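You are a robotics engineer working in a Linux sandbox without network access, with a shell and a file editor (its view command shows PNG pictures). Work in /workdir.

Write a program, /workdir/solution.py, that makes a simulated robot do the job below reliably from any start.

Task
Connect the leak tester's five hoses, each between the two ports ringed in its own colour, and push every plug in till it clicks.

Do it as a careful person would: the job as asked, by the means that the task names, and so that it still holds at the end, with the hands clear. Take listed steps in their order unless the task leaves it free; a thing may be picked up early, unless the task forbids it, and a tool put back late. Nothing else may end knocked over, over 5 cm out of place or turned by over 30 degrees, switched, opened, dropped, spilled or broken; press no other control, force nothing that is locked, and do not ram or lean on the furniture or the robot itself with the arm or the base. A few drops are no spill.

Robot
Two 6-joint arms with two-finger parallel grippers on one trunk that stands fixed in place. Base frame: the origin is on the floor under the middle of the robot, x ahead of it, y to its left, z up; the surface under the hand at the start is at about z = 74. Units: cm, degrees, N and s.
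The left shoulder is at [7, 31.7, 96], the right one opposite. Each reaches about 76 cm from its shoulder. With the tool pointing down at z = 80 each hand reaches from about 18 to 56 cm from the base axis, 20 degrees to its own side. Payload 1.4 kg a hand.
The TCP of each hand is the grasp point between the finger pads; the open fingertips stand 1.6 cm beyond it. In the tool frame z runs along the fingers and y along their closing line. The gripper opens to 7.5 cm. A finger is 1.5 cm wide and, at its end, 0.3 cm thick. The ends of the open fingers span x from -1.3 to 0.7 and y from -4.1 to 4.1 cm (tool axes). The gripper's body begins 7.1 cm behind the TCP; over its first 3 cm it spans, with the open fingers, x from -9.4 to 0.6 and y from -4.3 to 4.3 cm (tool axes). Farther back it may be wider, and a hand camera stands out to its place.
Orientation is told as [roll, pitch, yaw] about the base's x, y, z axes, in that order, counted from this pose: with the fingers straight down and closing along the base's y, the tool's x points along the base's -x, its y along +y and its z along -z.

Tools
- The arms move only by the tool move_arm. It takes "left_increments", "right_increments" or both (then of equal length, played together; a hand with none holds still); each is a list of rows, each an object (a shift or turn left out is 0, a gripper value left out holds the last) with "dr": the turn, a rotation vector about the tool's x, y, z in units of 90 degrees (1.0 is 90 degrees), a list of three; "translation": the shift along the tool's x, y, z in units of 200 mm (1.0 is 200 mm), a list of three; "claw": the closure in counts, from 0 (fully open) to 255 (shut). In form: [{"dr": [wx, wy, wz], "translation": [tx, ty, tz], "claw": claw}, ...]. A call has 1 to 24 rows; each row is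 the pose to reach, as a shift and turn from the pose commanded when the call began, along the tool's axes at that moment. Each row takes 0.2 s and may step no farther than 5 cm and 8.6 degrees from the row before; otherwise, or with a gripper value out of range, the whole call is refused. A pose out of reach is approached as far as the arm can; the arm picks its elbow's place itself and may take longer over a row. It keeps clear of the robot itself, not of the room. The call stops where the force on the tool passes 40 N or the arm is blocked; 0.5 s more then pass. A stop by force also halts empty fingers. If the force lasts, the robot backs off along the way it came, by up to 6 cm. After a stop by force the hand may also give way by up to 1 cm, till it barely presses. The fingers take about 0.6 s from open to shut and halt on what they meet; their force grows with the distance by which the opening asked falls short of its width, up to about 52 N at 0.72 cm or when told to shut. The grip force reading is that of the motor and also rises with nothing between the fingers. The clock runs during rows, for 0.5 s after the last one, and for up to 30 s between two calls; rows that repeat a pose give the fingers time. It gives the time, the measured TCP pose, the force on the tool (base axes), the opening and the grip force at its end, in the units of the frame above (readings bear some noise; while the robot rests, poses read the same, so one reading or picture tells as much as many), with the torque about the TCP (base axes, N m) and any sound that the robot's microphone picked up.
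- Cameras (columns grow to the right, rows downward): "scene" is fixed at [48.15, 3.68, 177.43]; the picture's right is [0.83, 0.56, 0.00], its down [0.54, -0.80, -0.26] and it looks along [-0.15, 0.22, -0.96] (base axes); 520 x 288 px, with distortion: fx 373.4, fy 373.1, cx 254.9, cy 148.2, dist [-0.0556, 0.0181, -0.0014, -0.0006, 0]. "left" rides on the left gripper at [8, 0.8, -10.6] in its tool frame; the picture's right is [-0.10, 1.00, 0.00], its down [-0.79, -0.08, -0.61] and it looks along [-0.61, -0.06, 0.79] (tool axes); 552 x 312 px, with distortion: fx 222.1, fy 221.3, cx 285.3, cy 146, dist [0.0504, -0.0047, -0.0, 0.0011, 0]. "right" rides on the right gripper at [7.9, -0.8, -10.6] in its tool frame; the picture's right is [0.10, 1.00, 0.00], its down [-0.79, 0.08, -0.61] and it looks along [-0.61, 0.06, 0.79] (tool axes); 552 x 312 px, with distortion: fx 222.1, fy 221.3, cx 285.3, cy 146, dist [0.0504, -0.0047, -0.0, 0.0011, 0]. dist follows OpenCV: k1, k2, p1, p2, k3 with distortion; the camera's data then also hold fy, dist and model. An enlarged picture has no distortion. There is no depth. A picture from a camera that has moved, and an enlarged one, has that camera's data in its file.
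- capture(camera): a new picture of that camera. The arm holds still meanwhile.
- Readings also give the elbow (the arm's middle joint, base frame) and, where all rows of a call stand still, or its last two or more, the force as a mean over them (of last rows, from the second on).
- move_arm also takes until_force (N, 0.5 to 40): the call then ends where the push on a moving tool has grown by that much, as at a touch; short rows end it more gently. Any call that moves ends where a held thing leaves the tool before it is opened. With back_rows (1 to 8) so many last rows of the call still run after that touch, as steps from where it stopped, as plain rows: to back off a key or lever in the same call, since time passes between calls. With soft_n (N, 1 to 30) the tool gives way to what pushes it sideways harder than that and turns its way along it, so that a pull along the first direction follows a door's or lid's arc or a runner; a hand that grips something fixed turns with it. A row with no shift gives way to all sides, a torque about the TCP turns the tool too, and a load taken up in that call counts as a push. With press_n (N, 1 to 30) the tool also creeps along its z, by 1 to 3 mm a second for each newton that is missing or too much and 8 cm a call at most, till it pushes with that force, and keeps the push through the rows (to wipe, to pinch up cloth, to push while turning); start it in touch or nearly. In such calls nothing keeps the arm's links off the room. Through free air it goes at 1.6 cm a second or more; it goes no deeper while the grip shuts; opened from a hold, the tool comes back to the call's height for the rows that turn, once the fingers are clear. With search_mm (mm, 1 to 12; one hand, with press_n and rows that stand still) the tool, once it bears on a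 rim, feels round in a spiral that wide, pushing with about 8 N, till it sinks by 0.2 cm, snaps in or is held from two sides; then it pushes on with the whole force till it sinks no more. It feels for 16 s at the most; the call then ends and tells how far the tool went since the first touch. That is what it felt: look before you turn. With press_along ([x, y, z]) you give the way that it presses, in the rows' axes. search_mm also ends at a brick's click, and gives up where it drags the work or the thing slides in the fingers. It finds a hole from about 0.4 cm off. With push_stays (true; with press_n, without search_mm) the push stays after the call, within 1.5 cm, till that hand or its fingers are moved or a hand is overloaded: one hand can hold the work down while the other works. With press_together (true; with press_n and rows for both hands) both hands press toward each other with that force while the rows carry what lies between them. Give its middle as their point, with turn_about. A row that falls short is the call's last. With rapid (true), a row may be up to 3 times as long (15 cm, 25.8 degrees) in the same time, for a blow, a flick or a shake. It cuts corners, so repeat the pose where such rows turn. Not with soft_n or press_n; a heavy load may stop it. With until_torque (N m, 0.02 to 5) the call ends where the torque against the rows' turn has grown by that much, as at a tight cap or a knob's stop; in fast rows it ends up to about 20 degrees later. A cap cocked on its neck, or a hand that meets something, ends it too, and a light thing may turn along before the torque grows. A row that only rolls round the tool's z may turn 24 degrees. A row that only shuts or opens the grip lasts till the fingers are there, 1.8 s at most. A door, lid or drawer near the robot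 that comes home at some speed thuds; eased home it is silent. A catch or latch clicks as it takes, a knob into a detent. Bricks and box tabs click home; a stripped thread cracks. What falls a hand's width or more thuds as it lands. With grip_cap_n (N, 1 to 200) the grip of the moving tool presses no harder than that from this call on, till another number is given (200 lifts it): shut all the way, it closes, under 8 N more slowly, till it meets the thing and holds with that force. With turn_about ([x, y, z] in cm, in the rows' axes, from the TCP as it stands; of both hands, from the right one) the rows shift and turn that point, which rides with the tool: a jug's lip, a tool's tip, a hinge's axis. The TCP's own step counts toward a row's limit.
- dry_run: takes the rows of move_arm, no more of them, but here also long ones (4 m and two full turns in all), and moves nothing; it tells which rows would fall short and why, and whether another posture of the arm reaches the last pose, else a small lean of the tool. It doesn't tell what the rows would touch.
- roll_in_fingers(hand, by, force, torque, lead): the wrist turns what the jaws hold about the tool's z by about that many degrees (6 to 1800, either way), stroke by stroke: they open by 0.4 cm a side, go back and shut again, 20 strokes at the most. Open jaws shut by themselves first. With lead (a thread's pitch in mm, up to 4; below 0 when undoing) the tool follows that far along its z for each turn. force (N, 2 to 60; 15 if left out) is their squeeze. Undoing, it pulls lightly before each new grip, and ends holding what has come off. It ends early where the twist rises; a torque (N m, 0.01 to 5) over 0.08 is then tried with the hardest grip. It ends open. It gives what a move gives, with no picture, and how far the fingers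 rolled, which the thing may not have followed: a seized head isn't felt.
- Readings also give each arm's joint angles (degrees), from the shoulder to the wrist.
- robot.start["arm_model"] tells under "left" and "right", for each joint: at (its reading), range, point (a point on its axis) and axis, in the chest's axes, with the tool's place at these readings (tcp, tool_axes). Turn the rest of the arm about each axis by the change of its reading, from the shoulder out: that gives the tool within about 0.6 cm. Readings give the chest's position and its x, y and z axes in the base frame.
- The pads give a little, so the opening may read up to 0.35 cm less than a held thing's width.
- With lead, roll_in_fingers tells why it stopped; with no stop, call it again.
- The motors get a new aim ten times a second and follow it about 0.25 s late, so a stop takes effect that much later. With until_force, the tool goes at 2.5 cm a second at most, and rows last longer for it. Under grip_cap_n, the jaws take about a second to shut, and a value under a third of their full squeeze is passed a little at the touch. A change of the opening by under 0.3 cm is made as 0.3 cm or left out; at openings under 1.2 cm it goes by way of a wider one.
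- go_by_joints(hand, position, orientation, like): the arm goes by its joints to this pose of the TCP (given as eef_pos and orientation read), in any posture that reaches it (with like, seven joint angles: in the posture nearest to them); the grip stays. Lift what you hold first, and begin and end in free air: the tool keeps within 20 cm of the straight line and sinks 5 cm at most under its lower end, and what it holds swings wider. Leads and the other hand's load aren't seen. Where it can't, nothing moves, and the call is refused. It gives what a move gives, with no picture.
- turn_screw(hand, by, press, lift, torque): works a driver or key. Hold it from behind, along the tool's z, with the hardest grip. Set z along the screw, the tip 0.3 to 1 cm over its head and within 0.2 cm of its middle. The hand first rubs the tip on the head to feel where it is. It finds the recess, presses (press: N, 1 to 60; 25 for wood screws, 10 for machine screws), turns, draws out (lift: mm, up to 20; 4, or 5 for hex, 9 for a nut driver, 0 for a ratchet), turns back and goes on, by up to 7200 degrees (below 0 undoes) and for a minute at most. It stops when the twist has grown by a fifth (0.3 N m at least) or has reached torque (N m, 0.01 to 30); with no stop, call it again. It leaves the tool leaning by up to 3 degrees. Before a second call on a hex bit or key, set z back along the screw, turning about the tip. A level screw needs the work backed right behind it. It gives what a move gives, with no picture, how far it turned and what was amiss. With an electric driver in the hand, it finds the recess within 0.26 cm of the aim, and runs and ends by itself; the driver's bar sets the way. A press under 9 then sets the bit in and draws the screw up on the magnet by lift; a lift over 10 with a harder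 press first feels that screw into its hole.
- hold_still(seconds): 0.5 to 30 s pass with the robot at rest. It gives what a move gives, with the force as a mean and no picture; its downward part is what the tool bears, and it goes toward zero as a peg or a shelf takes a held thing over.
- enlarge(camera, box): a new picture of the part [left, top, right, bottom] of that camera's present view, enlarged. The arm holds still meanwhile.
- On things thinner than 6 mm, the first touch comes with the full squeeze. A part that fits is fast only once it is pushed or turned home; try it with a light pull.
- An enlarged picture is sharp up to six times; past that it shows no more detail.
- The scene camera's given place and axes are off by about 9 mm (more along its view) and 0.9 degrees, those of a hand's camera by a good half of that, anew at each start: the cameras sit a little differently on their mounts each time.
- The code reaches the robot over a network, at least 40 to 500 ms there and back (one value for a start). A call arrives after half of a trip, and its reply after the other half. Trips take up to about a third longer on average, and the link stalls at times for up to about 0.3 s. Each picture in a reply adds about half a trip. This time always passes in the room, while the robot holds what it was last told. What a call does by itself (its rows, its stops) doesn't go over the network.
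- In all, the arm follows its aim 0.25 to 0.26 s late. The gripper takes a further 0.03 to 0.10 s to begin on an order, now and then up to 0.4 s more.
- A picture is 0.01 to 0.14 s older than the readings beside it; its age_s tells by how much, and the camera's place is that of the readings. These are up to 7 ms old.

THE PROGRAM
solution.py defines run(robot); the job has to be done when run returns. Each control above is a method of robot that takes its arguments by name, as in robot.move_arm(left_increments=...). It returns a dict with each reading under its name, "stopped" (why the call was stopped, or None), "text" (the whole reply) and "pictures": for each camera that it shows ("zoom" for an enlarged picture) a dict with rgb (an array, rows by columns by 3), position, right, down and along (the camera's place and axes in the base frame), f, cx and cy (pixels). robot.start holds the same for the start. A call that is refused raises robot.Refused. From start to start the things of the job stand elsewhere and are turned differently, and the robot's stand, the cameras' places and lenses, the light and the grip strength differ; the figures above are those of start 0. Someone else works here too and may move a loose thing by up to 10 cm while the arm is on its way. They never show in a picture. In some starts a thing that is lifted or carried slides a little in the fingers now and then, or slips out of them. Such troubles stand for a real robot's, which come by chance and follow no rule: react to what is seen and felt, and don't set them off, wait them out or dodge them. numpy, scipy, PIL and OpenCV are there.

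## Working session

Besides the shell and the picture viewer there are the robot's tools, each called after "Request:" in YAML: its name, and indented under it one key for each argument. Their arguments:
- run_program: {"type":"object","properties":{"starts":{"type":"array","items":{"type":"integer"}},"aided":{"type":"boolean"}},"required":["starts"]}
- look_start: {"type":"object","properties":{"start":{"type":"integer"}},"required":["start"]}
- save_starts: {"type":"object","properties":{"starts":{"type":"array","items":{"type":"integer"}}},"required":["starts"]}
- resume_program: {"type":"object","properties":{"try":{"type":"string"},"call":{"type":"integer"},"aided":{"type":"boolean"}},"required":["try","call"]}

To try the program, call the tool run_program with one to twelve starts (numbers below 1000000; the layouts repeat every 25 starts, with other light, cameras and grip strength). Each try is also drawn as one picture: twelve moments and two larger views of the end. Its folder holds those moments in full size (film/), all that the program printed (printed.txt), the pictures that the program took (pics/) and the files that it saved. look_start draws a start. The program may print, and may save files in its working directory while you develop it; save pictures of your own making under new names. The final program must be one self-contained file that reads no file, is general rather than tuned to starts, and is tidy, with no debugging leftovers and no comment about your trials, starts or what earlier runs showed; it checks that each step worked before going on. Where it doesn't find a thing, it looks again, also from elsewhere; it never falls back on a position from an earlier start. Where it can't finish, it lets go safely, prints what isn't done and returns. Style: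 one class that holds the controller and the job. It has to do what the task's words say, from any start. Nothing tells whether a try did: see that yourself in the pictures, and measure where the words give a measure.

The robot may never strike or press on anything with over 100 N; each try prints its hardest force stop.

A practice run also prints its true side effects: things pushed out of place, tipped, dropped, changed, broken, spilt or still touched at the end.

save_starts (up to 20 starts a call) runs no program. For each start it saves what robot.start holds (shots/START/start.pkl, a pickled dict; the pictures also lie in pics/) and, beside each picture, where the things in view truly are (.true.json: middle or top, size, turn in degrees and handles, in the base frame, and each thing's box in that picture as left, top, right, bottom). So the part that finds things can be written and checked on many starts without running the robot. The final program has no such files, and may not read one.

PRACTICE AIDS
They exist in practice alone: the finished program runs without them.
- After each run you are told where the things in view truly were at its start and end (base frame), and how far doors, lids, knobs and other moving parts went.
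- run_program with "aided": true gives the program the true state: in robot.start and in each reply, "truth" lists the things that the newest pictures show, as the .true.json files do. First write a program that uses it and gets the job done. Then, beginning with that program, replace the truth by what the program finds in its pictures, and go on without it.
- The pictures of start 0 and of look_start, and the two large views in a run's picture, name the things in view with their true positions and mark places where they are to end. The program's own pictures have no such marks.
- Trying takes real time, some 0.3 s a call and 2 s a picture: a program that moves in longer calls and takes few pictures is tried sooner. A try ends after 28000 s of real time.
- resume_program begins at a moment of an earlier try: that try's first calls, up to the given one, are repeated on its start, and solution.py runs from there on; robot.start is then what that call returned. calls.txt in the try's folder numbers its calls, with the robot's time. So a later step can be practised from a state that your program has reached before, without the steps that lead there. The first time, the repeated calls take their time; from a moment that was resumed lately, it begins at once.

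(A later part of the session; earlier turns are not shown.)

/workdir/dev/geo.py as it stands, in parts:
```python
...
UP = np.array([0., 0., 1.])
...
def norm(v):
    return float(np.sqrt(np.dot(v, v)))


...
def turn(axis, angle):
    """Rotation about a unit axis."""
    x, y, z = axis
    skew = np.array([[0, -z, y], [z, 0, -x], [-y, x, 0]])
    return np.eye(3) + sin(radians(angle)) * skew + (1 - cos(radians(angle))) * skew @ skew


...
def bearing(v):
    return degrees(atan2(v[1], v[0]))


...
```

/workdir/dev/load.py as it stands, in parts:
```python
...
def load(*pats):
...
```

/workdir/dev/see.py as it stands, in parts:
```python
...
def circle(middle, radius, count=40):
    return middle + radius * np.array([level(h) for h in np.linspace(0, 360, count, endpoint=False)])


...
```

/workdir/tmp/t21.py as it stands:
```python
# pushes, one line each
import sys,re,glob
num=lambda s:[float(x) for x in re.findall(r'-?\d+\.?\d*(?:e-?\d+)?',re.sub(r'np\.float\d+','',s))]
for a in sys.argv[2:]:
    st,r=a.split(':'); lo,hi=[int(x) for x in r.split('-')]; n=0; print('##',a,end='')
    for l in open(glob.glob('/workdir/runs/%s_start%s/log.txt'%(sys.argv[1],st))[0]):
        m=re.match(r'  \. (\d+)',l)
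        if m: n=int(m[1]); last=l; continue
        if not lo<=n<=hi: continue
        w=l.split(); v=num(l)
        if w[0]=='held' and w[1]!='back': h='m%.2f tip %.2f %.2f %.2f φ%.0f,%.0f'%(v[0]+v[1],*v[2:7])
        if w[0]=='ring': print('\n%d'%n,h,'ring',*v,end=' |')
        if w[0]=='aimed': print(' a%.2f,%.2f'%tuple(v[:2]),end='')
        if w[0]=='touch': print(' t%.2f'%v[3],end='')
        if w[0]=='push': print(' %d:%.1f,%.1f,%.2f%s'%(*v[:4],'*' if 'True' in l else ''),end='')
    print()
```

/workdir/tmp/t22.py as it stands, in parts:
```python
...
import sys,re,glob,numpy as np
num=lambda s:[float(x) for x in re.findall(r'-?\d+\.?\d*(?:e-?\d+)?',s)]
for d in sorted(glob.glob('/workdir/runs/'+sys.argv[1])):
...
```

```bash
cd /workdir; cp -r dev dev_bak6; python3 dev/s.py '031_start2' | cut -c1-400; python3 dev/s.py '031_start9' | cut -c1-700; python3 dev/s.py '031_start24' | cut -c1-700
```

```text
#### 031_start2
31(0) G[29,4 h92 d0] φ65 C C φ16 φ16 OK21
78(1) G[30,17 h6 d39] c5 F F φ5 φ4 x33(-0.7,-0.2,-0.9) φ4 OK27
135(2) B[25,-6 h-90 d0] φ66 C C φ14 φ14 x21(-0.1,-0.1,-0.2) φ14 x21(-0.0,-0.1,-0.1) φ14 x21(0.0,-0.2,-0.1) φ14 x21(-0.1,-0.1,-0.2) φ14 x21(-0.2,-0.2,-0.1) φ14 x21(-0.1,-0.1,-0.1) φ14 x27(-0.9,0.0,-0.5) φ14 x21(-0.1,-0.2,-0.2) φ14 OK21
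274(3) B[29,-14 h3 d45] c5 F F φ3 φ4 OK21
314(4) Y[28,-6 h100 d0] φ65 C C φ18 φ18~ !360:the tool changed by as much as was asked OK21 hooked [-0.5, -0.5, -0.8]
364(5) Y[31,-1 h17 d34] F F φ-1 F F φ6 φ6 OK27
420(6) W[27,22 h131 d0] c6 φ78~ C C φ16 φ16 x21(0.0,0.1,-0.1) φ15 x21(-0.0,-0.1,-0.1) φ16 !491:the tool changed by as much as was asked OK21 hooked [-1.0, 0.8, -0.3]
495(7) W[28,2 h-54 d65] hov0.4(-1.1,-0.3) T501:white has moved
504(7) W[31,1 h-35 d39] hov0.8(1.1,-0.3) F F φ16 φ8 x27(-0.5,0.3,-0.7) φ16~ x21(-0.2,-0.1,-0.2) φ16~ x27(-0.8,-0.1,-1.6)
573(8) R[42,21 h101 d0] fetch->26,15 c7 rg-0.2 φ72 C C-0.8 φ6 φ6 x21(0.1,-0.1,-0.1) φ6 OK21
641(9) R[32,4 h-7 d34] F F φ-7 F F φ7 φ7 OK21
694(10)
#### 031_start9
31(0) G[29,-9 h85 d0] φ62 C C φ29 φ28 x27(-0.6,-0.4,-0.9) φ29 x27(-0.5,-0.3,-0.7) φ29 OK21
100(1) G[21,9 h111 d2] hov0.3(1.1,-0.3) T107:green has moved
110(1) G[30,4 h-50 d22] φ64 !140:the held thing left the tool T140:arm stopped: stopped in row 8 (left hand): he
143(1) G[26,1 h-85 d0] F F F φ5 φ5 OK21
182(2) B[27,-2 h-80 d0] F F φ6? F F φ9 φ8 x33(-0.7,0.0,-1.2) φ8 x21(0.0,-0.1,-0.1) φ8 OK27
260(3) T282:no loose in sight: blue
285(3) T300:no loose in sight: blue
303(3) T318:no loose in sight: blue
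321(3) anew blue (1, 0) unplug 8 [0.04 0.04 0.32] {'snap'} !330:heard: pop unplug 14 [1.74 0.03 2.56] {'snap', 'pop'} φ11 φ11 OK21
351(3) T373:no loose in sight: blue
376(3) T391:no loose in sight: blue
394(3) T409:no loose in sight: blue
412(3) anew blue (1, 0) unplug 8 [0.04 0.01 0.33] {'snap'} !421:heard: pop unplug 14 [ 1.67 -0.07 2.56] {'pop', 'snap'} φ11 φ10 x21(0.1,0.1,-0.1) φ10 OK21
448(3) B[17,-10 h-19 d54] T454:blue is out of reach
457(3) T472:no loose in sight: blue
#### 031_start24 G[27,-13 h77 d0] fetch->29,-12 rg-0.3 B[27,-1 h-81 d0] fetch->29,-3 rg-0.4 follow(3.0,1.9,-7.4) follow(1.3,-0.7,3.7)
97(0) B[25,-2 h-80 d0] F F φ-9? F F φ-16? F F φ-3? F F φ-4~ T153:blue does not stand up in fingers
158(0) R[28,2 h-67 d0] φ65 C C φ-3? F F φ29~ φ28~ ring(0.7,-0.1,-0.2) x27(-0.5,-0.7,-0.3) φ29 x27(-0.5,-0.7,-0.8) φ28~ OK21
231(1) R[29,9 h33 d50] c5 F0.5 F F φ8 φ9~ x33(-0.3,-0.5,-1.1) φ9~ x21(-0.1,-0.0,0.4) φ-1~ F-0.7 F φ8 φ11~ OK21
306(2) W[31,-1 h-87 d0] φ65~ C C φ16~ φ14? OK21
351(3) W[31,2 h-5 d34] F F φ-1? F F φ1? F F φ3? F F φ3? T404:white does not stand up in fingers
408(3) W[30,-1 h-12 d34] F F φ-11? F F φ-8? F F φ-16? F F φ-18? T464:white does not stand up in fingers
468(3) W[30,-2 h-13 d28] F F φ-13? F0.4 F F φ-14? F0.5 F F φ-9? F0.5 F F φ-10? T524:white does not stand up in fingers
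528(3) anew white (1, 2) unplug 8 [ 0.03 -0.03 0.39] {'snap'} !537:heard: pop unplug 14 [1.52 0.49 2.17] {'pop', 'snap'} φ-15? F0.7 F F φ47? F F φ44~ C C φ21? F0.5 F F φ43? T581:white does not stand up in fingers
586(2) B[31,-20 h2 d0] F F-0.7 φ12? F F φ2? F-0.7 F φ1? F F-0.8 φ18? T644:blue does not stand up in fingers
649(2) Y[33,-4 h98 d0] φ64 C C φ28 φ30? OK21
692(3) Y[26,-17 h8 d37] F0.6 F F φ3~ φ13? x33(-0.3,-0.4,-1.6) φ13~ x21(-0.0,0.0,0.1) φ-13~ F F φ-3? F F φ-12? F F φ19? F F φ12? T793:yellow does not stand up in fingers
797(3) Y[22,-7 h-62 d52] T803:yellow is out of reach
806(3) T821:no loose in sight: yellow
824(3) anew yellow (1, 1) !832:heard: pop unplug 8 [ 0.32 -0.04 1.15] {'pop'} φ11~ φ11 OK21
849(3) Y[22,-5 h-53 d38] T853:yellow is out of reach
```

```bash
cd /workdir; python3 dev/s.py '031_start14' | cut -c1-700; python3 dev/s.py '031_start11' | cut -c1-700;  python3 dev/s.py '031_start20' | cut -c1-700
```

```text
#### 031_start14
29(0) G[24,-12 h93 d0] c3 φ66 C C φ37 φ37 OK21
76(1) G[30,12 h-11 d42] hov0.8(-1.1,-1.1) c9 T88:green was missed
91(1) G[31,10 h-8 d42] hov1.2(-0.9,0.6) c8 T105:green was missed
108(1) G[31,7 h-8 d32] c7 F F φ4 φ4 OK21
152(2) B[27,-4 h-89 d0] c5 φ70 C C φ25 φ25 OK21
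196(3) B[29,-7 h31 d39] hov1.0(0.1,0.5) c5 F0.5 F F φ6 φ6 OK21
238(4) R[30,-16 h-80 d1] φ62 C C φ30 φ11~ x27(-1.1,-0.5,-0.9) φ30 x21(-0.6,-0.1,-0.3) φ29 x21(-0.7,-0.1,-0.3) φ0 OK21
320(5) R[31,15 h3 d34] c8 F F φ-14~ F0.5 F F φ-9 F F φ-8 F F φ-9 T378:red does not stand up in fingers
382(5) !383:heard: thud R[28,14 h46 d50] hov0.5(0.3,1.1) c8 T388:red has moved
391(5) R[29,14 h45 d34] hov1.5(-0.6,0.3) c6 T404:red was missed
407(5) anew red (1, 3) unplug 8 [ 0.14 -0.12 0.32] {'snap'} !416:heard: pop unplug 14 [1.78 0.9 3.88] {'pop', 'snap'} φ13 φ13 x33(-0.7,-0.3,-1.1) φ16 OK21
449(5) R[24,13 h-46 d36] c4 F F φ-6? F F φ-4~ F F φ-4 F F φ-3~ T507:red does not stand up in fingers
511(5) R[21,12 h-22 d53] c6 F0.8 F0.5 F F φ-2 F F φ-1 F F φ-2 F F φ-1 T584:red does not stand up in fingers
588(5) R[22,3 h-67 d9] hov0.0(1.2,1.1) T594:red has moved
597(5) anew red (1, 3) unplug 8 [0.08 0.08 0.75] {'snap'} !608:heard: pop unplug 14 [1.42 0.64 3.25] {'snap', 'pop'} φ12 φ12 OK21
624(5) R[22,10 h-26 d20] T628:red is out of reach
631(5) R[22,10 h-26 d21] c5 F0.6 F0.7 F F φ2 φ-0 x33(-0.6,-0.4,-1.6) φ1~ x33(-0.5,-0.2,-1.5) φ0 F F0.4 F φ1 φ3~ x33(-0.4,-0.3,-1.4) φ4~ x33(-0.8,-0.6,-1.8) φ1 F F φ1 F F φ2 φ2 x33(-0.2,-0.0,-1.3) φ2 OK21
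797(6) Y[27,-19 h90 d0] c6 !819:the held thing left the tool T819:arm stopped: stopped in row 5 (left hand): he
#### 031_start11
31(0) G[26,-5 h72 d0] F F φ-6~ F F φ-16? F F φ-11? F F φ-6? T89:green does not stand up in fingers
94(0) B[26,3 h-70 d0] F0.4 F F φ1 F F φ1 F F φ0 F F φ0~ T155:blue does not stand up in fingers
160(0) B[30,14 h-30 d16] hov1.5(0.8,-0.1) !174:rce on the tool passed its limit at 40 N T174:arm stopped: stopped in row 4 (right hand): f
177(0) T188:yellow was lost from sight
191(0) B[30,13 h-30 d16] hov1.5(-0.6,-0.0) F F0.5 F φ2 φ2 x33(-0.4,0.1,-1.1) φ2 x27(0.1,0.0,-0.5) φ3 x27(-0.0,0.1,-0.3) φ3 x33(-0.3,0.0,-1.0) φ3 x33(-0.3,0.1,-0.9) φ4 OK33
302(1) T323:no loose in sight: blue
327(1) T342:no loose in sight: blue
346(1) T361:no loose in sight: blue
366(1) anew blue (1, 0) unplug 8 [ 0.06 -0.01 0.32] {'snap'} !375:heard: pop unplug 14 [ 2.05 -0.63 3.65] {'snap', 'pop'} φ9 φ9 x33(-0.7,0.1,-1.3) φ9 x33(-0.4,-0.0,-0.9) φ8 x33(-0.3,-0.0,-0.8) φ8 x33(-0.5,0.2,-0.8) φ8 x33(-0.5,0.1,-1.0) φ9 OK21
469(1) T490:no loose in sight: blue
493(1) T508:no loose in sight: blue
513(1) T528:no loose in sight: blue
#### 031_start20
35(0) G[29,-9 h84 d0] φ61 C C φ30 φ29 x27(-1.0,0.1,-1.1) φ28 x27(-1.0,0.0,-0.7) φ30 OK21
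107(1) G[29,13 h-4 d44] c6 F0.6 F0.5 F F φ19 φ19 x21(-0.3,0.1,-0.4) φ19 OK27
168(2) B[25,2 h-92 d2] φ63 C C φ17 φ17 x33(-0.8,-0.1,-1.0) φ17 x33(-0.7,-0.1,-0.9) φ17 x33(-0.8,-0.2,-1.0) φ17 x33(-0.8,-0.0,-0.9) φ17 x27(-0.9,0.1,-0.7) φ17 x27(-0.8,0.2,-0.7) φ17 x27(-0.5,0.1,-0.7) φ17 x21(-0.3,-0.0,-0.1) φ17 OK21
322(3) B[32,-10 h7 d27] at(0.1,0.1,-0.6) T339:blue was missed
342(3) B[32,-9 h2 d26] F F0.5 F φ4 φ4 OK27
388(4) Y[27,-7 h94 d0] φ64 C C φ6 φ4 !437:the tool changed by as much as was asked OK21 hooked [0.6, -0.9, -1.3]
441(5) Y[32,-8 h-3 d33] c4 F F φ21 φ21 OK21
483(6) R[31,5 h-88 d0] c5 !500:rce on the tool passed its limit at 40 N T500:arm stopped: stopped in row 4 (right hand): f
503(6) R[31,5 h-88 d0] c5 back(-1.1,-0.3,-0.9) !519: was blocked (hand on something outside) T519:arm stopped: stopped in row 4 (right hand): a
522(6) R[32,4 h-87 d0] hov1.5(1.2,0.3) c5 T538:red has moved
543(6) R[32,4 h-87 d0] hov1.5(1.1,0.8) c5 !574:rce on the tool passed its limit at 40 N T574:arm stopped: stopped in row 4 (right hand): f
577(6) R[32,37 h81 d-1] fetch->26,27 c10 rg-0.3 F0.5 F F φ7? F F φ12? F F φ9? F F φ12? T649:red does not stand up in fingers
654(6) R[30,-14 h26 d10] F F φ-3 F F φ-3 F F φ-2 F F φ-2 T711:red does not stand up in fingers
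716(6) R[29,-14 h0 d8] hov1.5(-0.8,0.1) F F0.5 F φ-7? F F φ1~ φ0~ F F φ0? F F φ0? F F φ1? F F φ1~ φ2? x33(-0.0,-0.4,-1.9) φ12? x33(-0.2,-0.2,-2.0) φ-13? x33(-0.3,-0.3,-1.9) φ0~ F F φ1~ F F φ0? F F φ1~ F F φ1? T889:red does not stand up in fingers
894(6) R[27,12 h68 d0] hov1.4(-0.8,-0.3) F F φ5~ φ4 x33(-0.8,-0.4,-1.5) φ5~ x33(-0.6,-0.2,-1.8) φ5~ x33(-0.6,-0.2,-1.5) φ4~ x33(-0.6,-0.2,-1.9) φ4~ x33(-0.6,-0.2,-1.8) φ8~ x33(-0.5,-0.2,-2.3) φ4~ x33(-0.7,-0.4,-1.9) φ5~ x33(-0.4,-0.3,-2.4) φ-1~ T1033:red did not click
1040(6) R[30,-5 h-18 d0] F F φ6~ φ5~ x33(-0.7,-0.3,-1.9) φ-0 F F φ6 φ0 F F φ1 φ5 x33(-0.7,-0.4,-1.8) φ0 F F φ6~ φ1 x33(-0.5,-0.2,-1.6) φ7 x33(-1.0,-0.3,-2.0) φ1 F F φ6 φ7~ x7(-0.7,-0.3,-1.0) T1191:red did not click
```

```bash
cd /workdir; python3 tmp/t21.py 031 20:35-322 11:191-469 9:31-100 2:135-274 | cut -c1-260; python3 - <<'E'
import pickle
f=open('/workdir/runs/031_start20/data.pkl','rb')
while True:
    try: d=pickle.load(f)
    except EOFError: break
    if d['tag']=='held' and 200<d['n']<215:
        for t in d['truth']:
            if 'blue' in str(t).lower(): print(t)
        break
E
```

```text
## 20:35-322
69 m1.86 tip 0.67 -0.02 3.56 φ29,-0 ring -0.02 0.32 -0.03 -180.0 | a0.07,0.04 t-0.05 7:-0.1,0.2,-0.14 14:-0.3,0.2,-0.32 21:-0.6,0.2,-0.59 27:-1.0,0.1,-1.11
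80 m1.92 tip 0.66 -0.03 3.53 φ28,0 ring 0.09 0.13 -0.15 -180.0 | a-0.02,0.05 t0.26 7:-0.2,0.2,0.21 14:-0.3,0.1,0.06 21:-0.7,0.1,-0.22 27:-1.0,0.0,-0.73
91 m1.86 tip 0.68 -0.02 3.62 φ30,0 ring 0.05 0.33 -0.07 -180.0 | a-0.01,0.13 t-0.14 7:-0.3,-0.2,-0.35 14:-0.5,-0.1,-0.89 21:-0.8,-0.1,-1.65*
135 m1.78 tip 0.38 -0.02 3.73 φ19,0 ring 0.17 -0.12 -0.16 125.0 | a-0.11,-0.01 t-0.22 t-0.27 7:-0.1,-0.0,-0.25 14:-0.2,-0.0,-0.33 21:-0.3,0.1,-0.38
150 m1.82 tip 0.35 -0.00 3.81 φ19,0 ring 0.2 -0.06 -0.09 125.0 | a-0.10,0.10 t-0.20 t-0.43 7:-0.1,-0.0,-0.59 14:-0.2,0.2,-0.79 21:-0.3,0.0,-0.93 27:-0.4,0.1,-1.45*
206 m1.88 tip 0.14 -0.05 3.89 φ17,1 ring 0.48 -0.08 -0.1 -180.0 | a-0.08,0.03 t-0.01 7:0.0,-0.1,-0.09 14:-0.1,-0.2,-0.13 21:-0.2,-0.1,-0.28 27:-0.5,-0.1,-0.71 33:-0.8,-0.1,-1.01
222 m1.95 tip 0.12 -0.04 3.94 φ17,0 ring 0.51 -0.01 -0.15 -180.0 | a0.16,-0.09 t0.04 7:0.1,-0.3,-0.02 14:-0.0,-0.3,-0.12 21:-0.2,-0.3,-0.28 27:-0.5,-0.1,-0.69 33:-0.7,-0.1,-0.92
238 m1.91 tip 0.13 -0.05 3.92 φ17,1 ring 0.5 -0.07 -0.05 -180.0 | a0.00,0.04 t0.04 7:0.1,-0.2,-0.04 14:-0.0,-0.2,-0.15 21:-0.2,-0.3,-0.29 27:-0.5,-0.0,-0.72 33:-0.8,-0.2,-0.98
253 m1.88 tip 0.12 -0.04 3.97 φ17,0 ring 0.49 -0.04 -0.09 -165.0 | a-0.01,0.09 t0.06 7:-0.0,-0.2,0.01 14:-0.1,-0.2,-0.09 21:-0.2,-0.1,-0.24 27:-0.6,-0.0,-0.62 33:-0.8,-0.0,-0.93
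266 m1.90 tip 0.13 -0.05 3.94 φ17,1 ring 0.48 -0.03 -0.1 -165.0 | a0.00,0.01 t0.13 7:-0.1,0.0,0.14 14:-0.2,-0.1,-0.05 21:-0.4,-0.0,-0.19 27:-0.9,0.1,-0.73
280 m1.94 tip 0.12 -0.04 3.97 φ17,0 ring 0.54 0.06 -0.1 165.0 | a0.04,0.04 t0.09 7:-0.1,0.1,0.01 14:-0.1,0.1,-0.09 21:-0.3,0.1,-0.22 27:-0.8,0.2,-0.71
290 m1.94 tip 0.14 -0.04 3.93 φ17,0 ring 0.52 -0.1 -0.08 165.0 | a0.04,-0.04 t0.09 7:0.2,-0.0,0.06 14:0.1,-0.1,-0.07 21:-0.0,-0.0,-0.23 27:-0.5,0.1,-0.68
302 m1.88 tip 0.16 -0.05 3.89 φ17,1 ring 0.53 -0.08 -0.11 -180.0 | a0.04,0.08 t0.14 7:-0.1,-0.1,0.08 14:-0.1,-0.1,0.01 21:-0.3,-0.0,-0.11
311 m1.89 tip 0.14 -0.05 3.93 φ17,0 ring 0.48 -0.07 -0.09 -180.0 | a0.01,-0.00 t-0.13 7:-0.2,-0.0,-0.38 14:-0.3,-0.0,-0.78 21:-0.5,0.1,-1.39*
## 11:191-469
221 m1.55 tip -0.18 0.07 3.99 φ2,0 ring 0.42 0.02 -0.16 -180.0 | a-0.02,-0.02 t-0.15 7:-0.1,0.0,-0.35 14:-0.1,0.1,-0.51 21:-0.2,0.1,-0.70 27:-0.2,-0.1,-0.85 33:-0.4,0.1,-1.07
235 m1.54 tip -0.23 0.07 4.09 φ2,0 ring 0.41 0.01 -0.15 -180.0 | a-0.00,0.02 t-0.02 7:0.1,-0.1,-0.11 14:0.1,0.1,-0.24 21:0.1,0.1,-0.37 27:0.1,0.0,-0.47
246 m1.58 tip -0.21 0.03 4.09 φ3,1 ring 0.42 0.03 -0.14 -180.0 | a-0.10,0.00 t0.11 7:0.0,0.1,0.01 14:0.0,0.1,-0.09 21:0.0,0.1,-0.26 27:-0.0,0.1,-0.35
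261 m1.61 tip -0.24 0.04 4.19 φ3,1 ring 0.47 0.28 -0.15 -165.0 | a-0.06,0.05 t0.02 7:0.1,-0.0,-0.07 14:0.1,-0.0,-0.22 21:0.1,-0.0,-0.38 27:0.1,-0.0,-0.51 33:-0.3,0.0,-1.03
273 m1.58 tip -0.34 0.06 4.33 φ3,0 ring 0.41 0.1 -0.13 -165.0 | a-0.05,-0.02 t-0.10 7:0.0,0.1,-0.22 14:-0.0,0.0,-0.35 21:-0.0,0.0,-0.49 27:-0.1,-0.0,-0.66 33:-0.3,0.1,-0.90
285 m1.54 tip -0.33 0.04 4.37 φ4,1 ring 0.46 -0.02 -0.15 165.0 | a-0.06,0.03 t-0.21 t-0.66 7:0.2,-0.1,-1.09 14:0.2,-0.1,-1.52 21:0.2,-0.1,-1.84 27:0.1,-0.0,-2.04 33:-0.1,0.0,-2.70*
380 m1.76 tip -0.18 0.01 3.73 φ9,1 ring 0.46 0.01 -0.18 -180.0 | a0.03,-0.02 t-0.14 7:-0.2,0.1,-0.21 14:-0.3,0.0,-0.34 21:-0.3,-0.1,-0.55 27:-0.6,0.1,-0.77 33:-0.7,0.1,-1.29
395 m1.77 tip -0.12 0.01 3.60 φ9,1 ring 0.43 0.07 -0.14 -180.0 | a0.13,-0.10 t0.12 7:0.1,-0.1,0.07 14:0.1,-0.1,0.00 21:0.0,-0.1,-0.20 27:-0.1,-0.1,-0.38 33:-0.4,-0.0,-0.94
411 m1.89 tip -0.05 0.00 3.45 φ8,1 ring 0.45 0.06 -0.17 -180.0 | a0.18,-0.09 t0.24 7:0.2,-0.1,0.16 14:0.2,-0.1,0.05 21:0.2,-0.1,-0.07 27:0.0,-0.0,-0.29 33:-0.3,-0.0,-0.82
427 m1.88 tip -0.04 0.00 3.42 φ8,1 ring 0.46 0.3 -0.15 -165.0 | a0.02,0.05 t0.13 7:-0.1,0.2,0.05 14:-0.2,-0.0,-0.08 21:-0.1,0.2,-0.22 27:-0.2,-0.0,-0.35 33:-0.5,0.2,-0.80
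440 m1.85 tip -0.04 0.00 3.41 φ8,1 ring 0.42 0.08 -0.13 -165.0 | a-0.00,0.08 t0.14 7:0.0,0.1,0.03 14:-0.0,0.0,-0.10 21:-0.1,0.1,-0.25 27:-0.2,0.2,-0.48 33:-0.5,0.1,-0.96
457 m1.85 tip -0.12 0.02 3.58 φ9,1 ring 0.44 -0.03 -0.15 165.0 | a-0.05,-0.01 t-0.09 7:-0.1,0.1,-0.36 14:-0.2,0.1,-0.80 21:-0.3,0.1,-1.49*
## 9:31-100
61 m1.77 tip 0.76 -0.05 3.65 φ28,0 ring 0.11 0.17 -0.06 -180.0 | a0.01,-0.00 t-0.06 7:-0.0,0.2,-0.14 14:-0.1,0.1,-0.23 21:-0.2,-0.1,-0.36 27:-0.6,-0.4,-0.95
74 m1.82 tip 0.71 -0.04 3.81 φ29,0 ring 0.22 0.02 -0.09 -180.0 | a0.05,0.15 t-0.00 7:0.1,0.1,-0.08 14:-0.2,0.2,-0.16 21:-0.2,-0.1,-0.30 27:-0.5,-0.3,-0.67
89 m1.75 tip 0.72 -0.04 3.80 φ29,0 ring 0.09 0.17 -0.1 -180.0 | a0.00,-0.06 t0.08 7:-0.2,-0.2,-0.49 14:-0.4,-0.2,-0.88 21:-0.5,-0.4,-1.38*
## 2:135-274
165 m1.90 tip -0.13 0.01 3.81 φ14,-0 ring 0.24 -0.0 -0.12 -180.0 | a-0.04,-0.06 t-0.08 7:0.1,-0.2,-0.11 14:0.0,-0.2,-0.17 21:-0.1,-0.1,-0.23
179 m1.90 tip -0.10 0.01 3.76 φ14,-0 ring 0.23 -0.03 -0.12 -180.0 | a0.01,0.05 t0.05 7:0.1,-0.1,0.03 14:0.0,-0.1,-0.04 21:-0.0,-0.1,-0.10
191 m1.87 tip -0.08 0.01 3.71 φ14,-0 ring 0.28 -0.01 -0.1 -180.0 | a0.11,-0.08 t0.06 7:0.1,-0.3,0.03 14:0.1,-0.1,-0.03 21:0.0,-0.2,-0.12
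205 m1.93 tip -0.09 0.00 3.74 φ14,0 ring 0.24 0.05 -0.1 -165.0 | a0.05,-0.01 t-0.04 7:0.1,0.1,-0.08 14:0.1,0.0,-0.11 21:-0.1,-0.1,-0.16
216 m1.92 tip -0.08 0.01 3.73 φ14,-0 ring 0.23 0.02 -0.1 -165.0 | a-0.01,-0.09 t0.05 7:-0.1,-0.2,-0.00 14:-0.1,-0.1,-0.08 21:-0.2,-0.2,-0.14
230 m1.92 tip -0.09 0.01 3.73 φ14,-0 ring 0.31 0.08 -0.12 165.0 | a-0.07,-0.04 t0.06 7:0.0,-0.2,-0.01 14:-0.0,-0.1,-0.02 21:-0.1,-0.1,-0.12
243 m1.88 tip -0.07 0.01 3.70 φ14,-0 ring 0.25 -0.07 -0.12 165.0 | a-0.06,-0.05 t0.04 7:-0.2,0.1,0.04 14:-0.3,-0.0,-0.04 21:-0.4,0.1,-0.17 27:-0.9,0.0,-0.51
253 m1.91 tip -0.08 0.01 3.72 φ14,-0 ring 0.28 -0.0 -0.12 -180.0 | a-0.08,-0.02 t-0.00 7:0.1,-0.2,-0.03 14:0.0,-0.2,-0.11 21:-0.1,-0.2,-0.21
263 m1.91 tip -0.10 0.01 3.75 φ14,-0 ring 0.21 -0.04 -0.1 -180.0 | a0.06,-0.03 t-0.15 7:-0.2,0.0,-0.40 14:-0.2,0.0,-0.75 21:-0.3,0.1,-1.32*
{'name': 'blue hose', 'centre': [63.6, -38.9, 85.1], 'corners': [[74.3, -37.2, 76.9], [52.9, -40.7, 86.9], [52.9, -40.7, 86.9], [74.3, -37.2, 76.9]], 'top_z': 89.9}
{'name': 'blue plug', 'centre': [76.1, -36.9, 75.6], 'size': [1.4, 1.4, 4.6], 'yaw': -168.0, 'tilt': 54, 'foot_top_z': [73.6, 77.5]}
{'name': 'blue plug', 'centre': [52.5, -40.7, 84.6], 'size': [1.4, 1.4, 4.6], 'yaw': -170.0, 'tilt': 12, 'foot_top_z': [82.2, 87.0]}
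```

```bash
cd /workdir; cat dev/load.py; cat > tmp/t30.py <<'E'
import pickle,sys,glob,numpy as np,re
exec(open('/workdir/dev/load.py').read())
np.set_printoptions(precision=2,suppress=True,linewidth=200)
def recs(run):
    f=open('/workdir/runs/%s/data.pkl'%run,'rb')
    while True:
        try: yield pickle.load(f)
        except EOFError: return
for run in sys.argv[1:]:
    log=open('/workdir/runs/%s/log.txt'%run).read().split('\n')
    H={}; n=0
    for l in log:
        m=re.match(r'  \. pic (\d+)',l)
        if m: n=int(m[1])
        if l.startswith('held') and 'back' not in l: H[n]=[float(x) for x in re.findall(r'-?\d+\.?\d*',l)]; last=n
        if l.startswith('ring') and 'None' not in l: H[last]+= [float(x) for x in re.findall(r'-?\d+\.?\d*',l)]
    print('##',run); k=0
    for d in recs(run):
        if d['tag']!='held' or len(H.get(d['n'],[]))<10: continue
        h=H[d['n']]; tip=d['p']+d['R']@np.array(h[2:5]); ax=d['R']@(turn((1,0,0),h[6])@turn((0,1,0),h[5])@UP)
        pl=[t for t in d['truth'] if t['name']==d['colour']+' plug']
        if not pl: continue
        t=min(pl,key=lambda t:norm(np.array(t['centre'])-tip))
        ports=[t for t in d['truth'] if d['colour'] in t['name'] and 'plug' not in t['name'] and 'hose' not in t['name']]
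        if k==0: print([t for t in d['truth'] if 'plug' not in t['name'] and 'hose' not in t['name']][:3])
        k+=1
        print(d['n'],d['colour'][0],'φ%.0f'%h[5],'est tilt %.0f yaw %.0f'%(np.degrees(np.arccos(-ax[2])),bearing(ax)),'true',t.get('tilt'),t['yaw'],'centre err',tip-2.3*ax-t['centre'],'ring',h[7:10])
E
python3 tmp/t30.py 031_start20 2>&1 | head -30 | cut -c1-420
```

```text
import sys,glob,json,pickle,re,os,time
exec(''.join(open('/workdir/dev/'+f).read() for f in ('geo.py','parts.py','see.py','plug.py') if os.path.exists('/workdir/dev/'+f)))
np.set_printoptions(precision=2,suppress=True,linewidth=170)
def load(*pats):
    out=[]
    for pat in pats:
      for d in sorted(glob.glob('/workdir/runs/'+pat+'/data.pkl')):
        f=open(d,'rb')
        while True:
            try: v=SimpleNamespace(**pickle.load(f))
            except EOFError: break
            v.rgb=np.float32(v.rgb);v.run=d.split('/')[-2];out.append(v)
    return out
def sheet(ims,cols,out='/workdir/tmp/a.png',s=1):
    ims=[cv2.resize(np.uint8(np.clip(i,0,255)),None,fx=s,fy=s,interpolation=cv2.INTER_AREA) for i in ims]
    ims=[i[...,::-1] if i.ndim==3 else np.dstack([i]*3) for i in ims]
    h=max(i.shape[0] for i in ims);w=max(i.shape[1] for i in ims);M=np.zeros(((len(ims)+cols-1)//cols*h,cols*w,3),np.uint8)
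    for k,i in enumerate(ims): M[k//cols*h:k//cols*h+i.shape[0],k%cols*w:k%cols*w+i.shape[1]]=i
    cv2.imwrite(out,M)
## 031_start20
[{'name': 'leak tester', 'centre': [39.7, -28.2, 76.8], 'size': [40.0, 23.6, 5.6], 'yaw': -90.0, 'tilt': 0, 'foot_top_z': [74.0, 79.6]}]
70 g φ29 est tilt 2 yaw 11 true 3 -12.0 centre err [-1.85  0.25  0.04] ring [-0.02, 0.32, -0.03]
81 g φ28 est tilt 1 yaw -2 true 2 -11.0 centre err [-1.83  0.09 -0.12] ring [0.09, 0.13, -0.15]
92 g φ30 est tilt 2 yaw 180 true 1 -12.0 centre err [-1.74  0.28 -0.06] ring [0.05, 0.33, -0.07]
136 g φ19 est tilt 0 yaw -143 true 3 -67.0 centre err [-1.59 -0.18 -0.33] ring [0.17, -0.12, -0.16]
151 g φ19 est tilt 0 yaw 38 true 3 -67.0 centre err [-1.56 -0.15 -0.32] ring [0.2, -0.06, -0.09]
207 b φ17 est tilt 1 yaw -52 true 1 -169.0 centre err [-1.62  0.03 -0.02] ring [0.48, -0.08, -0.1]
223 b φ17 est tilt 0 yaw -106 true 1 -169.0 centre err [-1.51  0.1  -0.08] ring [0.51, -0.01, -0.15]
239 b φ17 est tilt 1 yaw -79 true 1 -169.0 centre err [-1.52 -0.01 -0.05] ring [0.5, -0.07, -0.05]
254 b φ17 est tilt 1 yaw -109 true 1 -154.0 centre err [-1.55  0.   -0.06] ring [0.49, -0.04, -0.09]
267 b φ17 est tilt 1 yaw -43 true 2 -154.0 centre err [-1.57  0.08 -0.05] ring [0.48, -0.03, -0.1]
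281 b φ17 est tilt 0 yaw -111 true 1 176.0 centre err [-1.42  0.12 -0.13] ring [0.54, 0.06, -0.1]
291 b φ17 est tilt 0 yaw -102 true 1 176.0 centre err [-1.5   0.01 -0.05] ring [0.52, -0.1, -0.08]
303 b φ17 est tilt 1 yaw -37 true 2 -169.0 centre err [-1.54 -0.02 -0.06] ring [0.53, -0.08, -0.11]
312 b φ17 est tilt 1 yaw -48 true 2 -169.0 centre err [-1.57 -0.01 -0.07] ring [0.48, -0.07, -0.09]
374 b φ4 est tilt 1 yaw -149 true 1 -116.0 centre err [-1.65  0.29 -0.35] ring [0.24, -0.06, -0.09]
424 y φ4 est tilt 2 yaw -45 true 0 -6.0 centre err [-1.77  0.2   0.06] ring [0.38, 0.11, -0.14]
472 y φ21 est tilt 0 yaw 146 true 1 44.0 centre err [-1.76  0.43 -0.19] ring [-0.08, 0.17, -0.03]
757 r φ0 est tilt 2 yaw -31 true 11 33.0 centre err [-1.02  0.09 -1.22] ring [0.14, 0.05, -0.14]
802 r φ2 est tilt 2 yaw -108 true 10 33.0 centre err [-0.97  0.33 -1.43] ring [0.07, 0.28, -0.11]
814 r φ12 est tilt 11 yaw -177 true 10 33.0 centre err [-1.01  0.12 -1.07] ring [0.12, 0.09, -0.11]
831 r φ-13 est tilt 14 yaw -0 true 9 33.0 centre err [-1.    0.22  1.89] ring [0.07, 0.2, -0.12]
847 r φ0 est tilt 1 yaw -51 true 9 33.0 centre err [-1.14  0.14 -1.01] ring [0.12, 0.09, -0.12]
929 r φ4 est tilt 1 yaw -31 true 9 111.0 centre err [-1.16  0.19 -1.02] ring [0.11, 0.21, -0.14]
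941 r φ5 est tilt 1 yaw -143 true 9 117.0 centre err [-1.09  0.14 -1.03] ring [0.13, 0.11, -0.12]
956 r φ5 est tilt 1 yaw -63 true 10 112.0 centre err [-1.   -0.03 -1.14] ring [0.15, 0.04, -0.22]
968 r φ4 est tilt 1 yaw -35 true 9 137.0 centre err [-1.11  0.52 -1.08] ring [0.07, 0.3, -0.08]
981 r φ4 est tilt 1 yaw -14 true 9 137.0 centre err [-1.17  0.34 -0.91] ring [0.16, 0.09, -0.11]
994 r φ8 est tilt 4 yaw 171 true 9 102.0 centre err [-1.16 -0.13 -0.87] ring [0.16, 0.0, -0.13]
```

```bash
cd /workdir; cat tmp/t20.py; python3 tmp/t20.py 031 20:590-640 20:925-945 24:355-400 14:325-378 | tail -30
```

```text
exec(open('/workdir/dev/load.py').read())
# crops of held views with the true plug in tool axes (approx.)
ims=[]
for a in sys.argv[2:]:
    st,r=a.split(':'); lo,hi=[int(x) for x in r.split('-')]
    for v in load(sys.argv[1]+'_start'+st):
        if v.tag!='held' or not lo<=v.n<=hi: continue
        T=[x for x in v.truth if x['name']==v.colour+' plug'];T=min(T,key=lambda x:norm(x['centre']-v.p)) if T else None
        loc=(np.array(T['centre'])-v.p)@v.R if T else np.zeros(3)
        im=np.uint8(255*(np.clip(v.rgb[:,176:376],0,255)/255)**.7)
        cv2.putText(im,'%s:%d'%(st,v.n),(3,14),0,.5,(255,0,255),1,cv2.LINE_AA)
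        cv2.putText(im,'%.1f %.1f t%s o%.2f'%(loc[0],loc[2],T and T['tilt'],v.opening),(3,305),0,.45,(255,0,255),1,cv2.LINE_AA)
        ims.append(im)
sheet(ims[:24],8)
```

View /workdir/tmp/a.png

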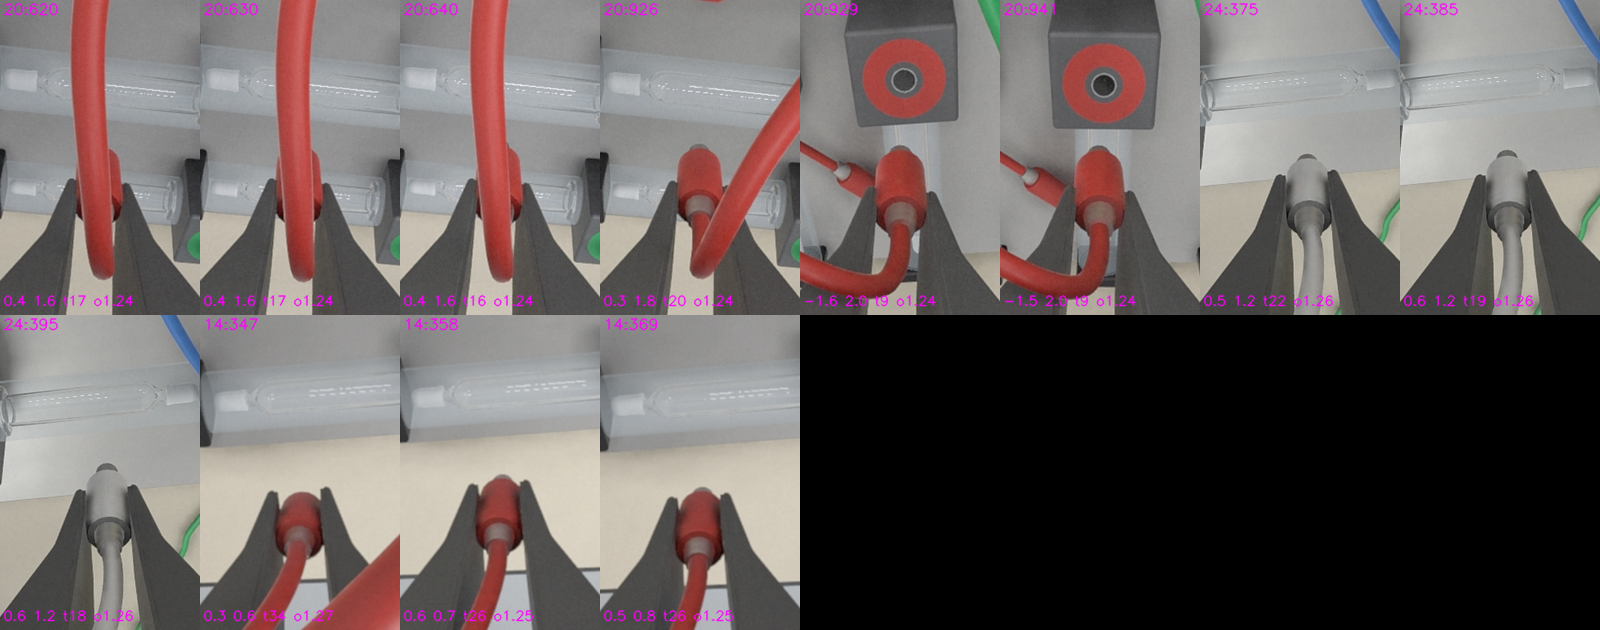

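```bash
cd /workdir; cat > tmp/t31.py <<'E'
exec(open('/workdir/dev/load.py').read())
num=lambda s:[float(x) for x in re.findall(r'-?\d+\.?\d*(?:e-?\d+)?',re.sub(r'np\.float\d+','',s))]
rows=[]
for d in sorted(glob.glob('/workdir/runs/03[01]_*')):
    att=[];cur=None;first=True
    for l in open(d+'/log.txt'):
        w=l.split()
        if not w: continue
        v=num(l)
        if w[0]=='held' and w[1]!='back': h=v
        if w[0] in('==','TROUBLE','pivot'): first=True
        if w[0]=='ring' and len(v)>1: cur=dict(run=d[-11:],h=h,ring=v[:3],head=v[3],first=first,push=[],hit=False); att.append(cur); first=False
        if w[0]=='ring' and len(v)==1: cur=None
        if cur is None: continue
        if w[0]=='aimed': cur['a']=v
        if w[0]=='touch': cur['t']=v[1:4]
        if w[0]=='push': cur['push'].append(v[:4]); cur['hit']|='True' in l
    rows+=[a for a in att if a['first'] and a['push'] and a['h'][0]+a['h'][1]>1.5]
img=np.full((500,1500,3),255,np.uint8)
for k,name in enumerate(('blocks: tester frame','manifold: heading frame','manifold: tester frame')):
    cv2.putText(img,name,(k*500+10,20),0,.6,(0,0,0));cv2.circle(img,(k*500+250,250),100,(200,200,200));cv2.circle(img,(k*500+250,250),2,(0,0,0))
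for a in rows:
    t=np.array(a['t']); blk=abs(a['head'])>150
    for k in ([0] if blk else [1,2]):
        x=turn(UP,180-a['head'])@t if k==1 else t
        c=(int(k*500+250+x[0]*500),int(250-x[1]*500))
        cv2.circle(img,c,5,(0,160,0) if a['hit'] else (0,0,255),-1)
        if not a['hit']: cv2.putText(img,'%.1f'%(a['push'][1][3]+.15 if len(a['push'])>1 else 9),(c[0]+5,c[1]),0,.4,(0,0,0))
cv2.imwrite('/workdir/tmp/a.png',img)
print(len(rows),sum(a['hit'] for a in rows))
for b in (True,False):
    R=[a for a in rows if (abs(a['head'])>150)==b]
    print('blocks' if b else 'manif',len(R),sum(a['hit'] for a in R),'t-a',np.mean([np.subtract(a['t'],a['a'])[:2] for a in R],0),np.std([np.subtract(a['t'],a['a'])[:2] for a in R],0))
    for hit in (True,False):
        print(' hit' if hit else ' miss',[tuple(round(p[3],2) for p in a['push'][:3]) for a in R if a['hit']==hit][:22])
E
python3 tmp/t31.py
```

```text
Traceback (most recent call last):
  File "/workdir/tmp/t31.py", line 12, in <module>
    if w[0]=='ring' and len(v)>1: cur=dict(run=d[-11:],h=h,ring=v[:3],head=v[3],first=first,push=[],hit=False); att.append(cur); first=False
                                                                           ~^^^
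IndexError: list index out of range
```

View /workdir/tmp/a.png

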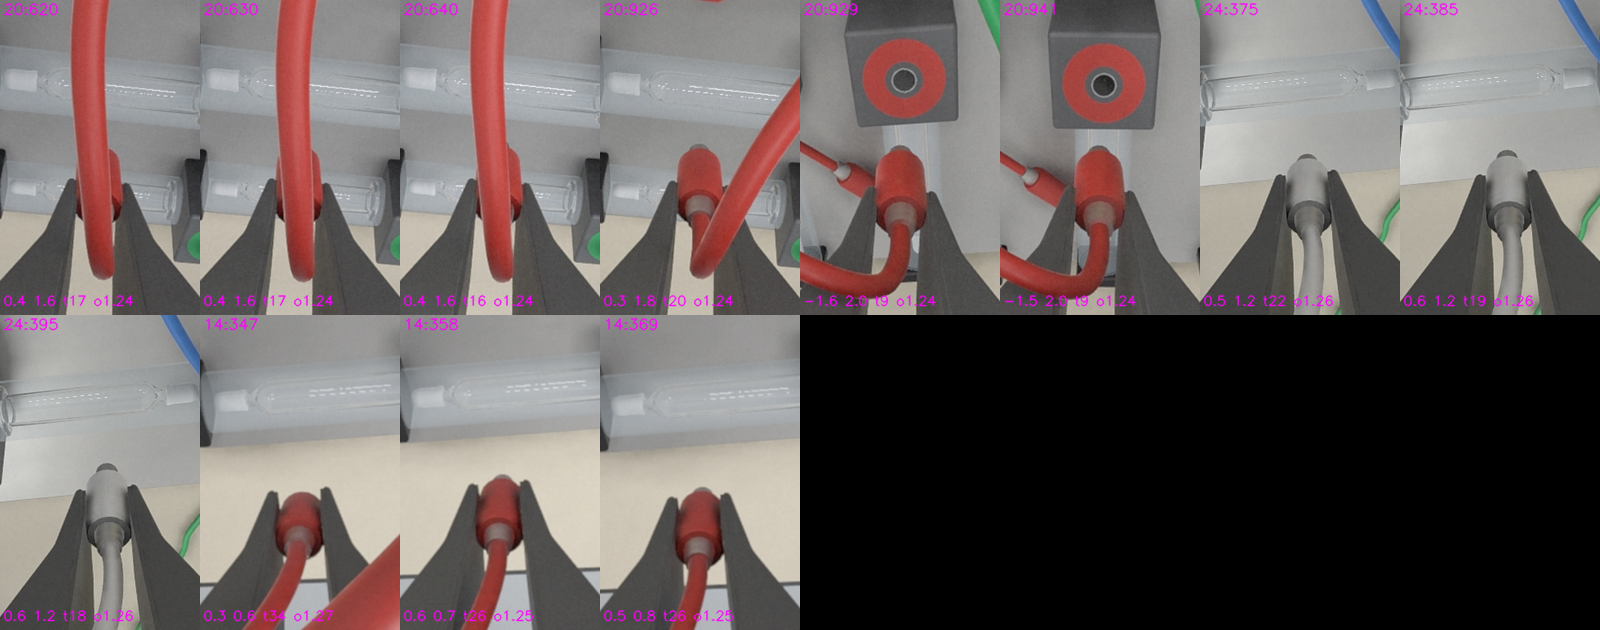

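```bash
cd /workdir; sed -i "s#03\[01\]_\*#031_*#" tmp/t31.py; python3 tmp/t31.py
```

```text
46 24
blocks 29 15 t-a [ 0.03 -0.01] [0.11 0.09]
 hit [(-0.41, -0.98, -1.69), (-0.44, -0.92, -1.53), (-0.58, -0.97, -1.53), (-0.7, -0.87, -1.4), (-0.17, -0.53, -0.79), (-0.33, -0.69, -0.96), (-0.75, -0.92, -1.41), (-0.48, -0.9, -1.47), (-0.43, -0.82, -1.42), (-0.23, -0.52, -1.08), (-0.52, -0.98, -1.47), (-0.55, -0.78, -1.27), (-0.76, -1.02, -1.52), (-0.32, -0.79, -1.33), (-0.7, -1.03, -1.55)]
 miss [(-0.35, -0.51, -0.7), (-0.21, -0.34, -0.55), (-0.48, -0.57, -0.63), (0.03, -0.0, -0.23), (-0.62, -0.67, -0.71), (-0.11, -0.17, -0.23), (-0.0, -0.08, -0.12), (0.07, 0.0, -0.07), (-0.14, -0.32, -0.59), (-0.09, -0.13, -0.28), (-0.88, -0.97, -1.11), (-0.14, -0.23, -0.36), (-0.67, -0.7, -0.76), (-0.1, -0.12, -0.13)]
manif 17 9 t-a [0.03 0.01] [0.14 0.09]
 hit [(-0.8, -1.02, -1.51), (-0.62, -0.96, -1.43), (-0.64, -0.94, -1.48), (-0.74, -0.88, -1.4), (-0.62, -0.92, -1.17), (-0.95, -1.1, -1.67), (-0.39, -0.74, -0.96), (-0.61, -1.03, -1.59), (-0.75, -0.99, -1.43)]
 miss [(-1.03, -1.08, -1.12), (-0.97, -1.01, -1.04), (-0.26, -0.27, -0.35), (-0.48, -0.49, -0.59), (-0.46, -0.52, -0.55), (-0.25, -0.33, -0.38), (-0.81, -0.83, -0.86), (-0.52, -0.55, -0.55)]
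```

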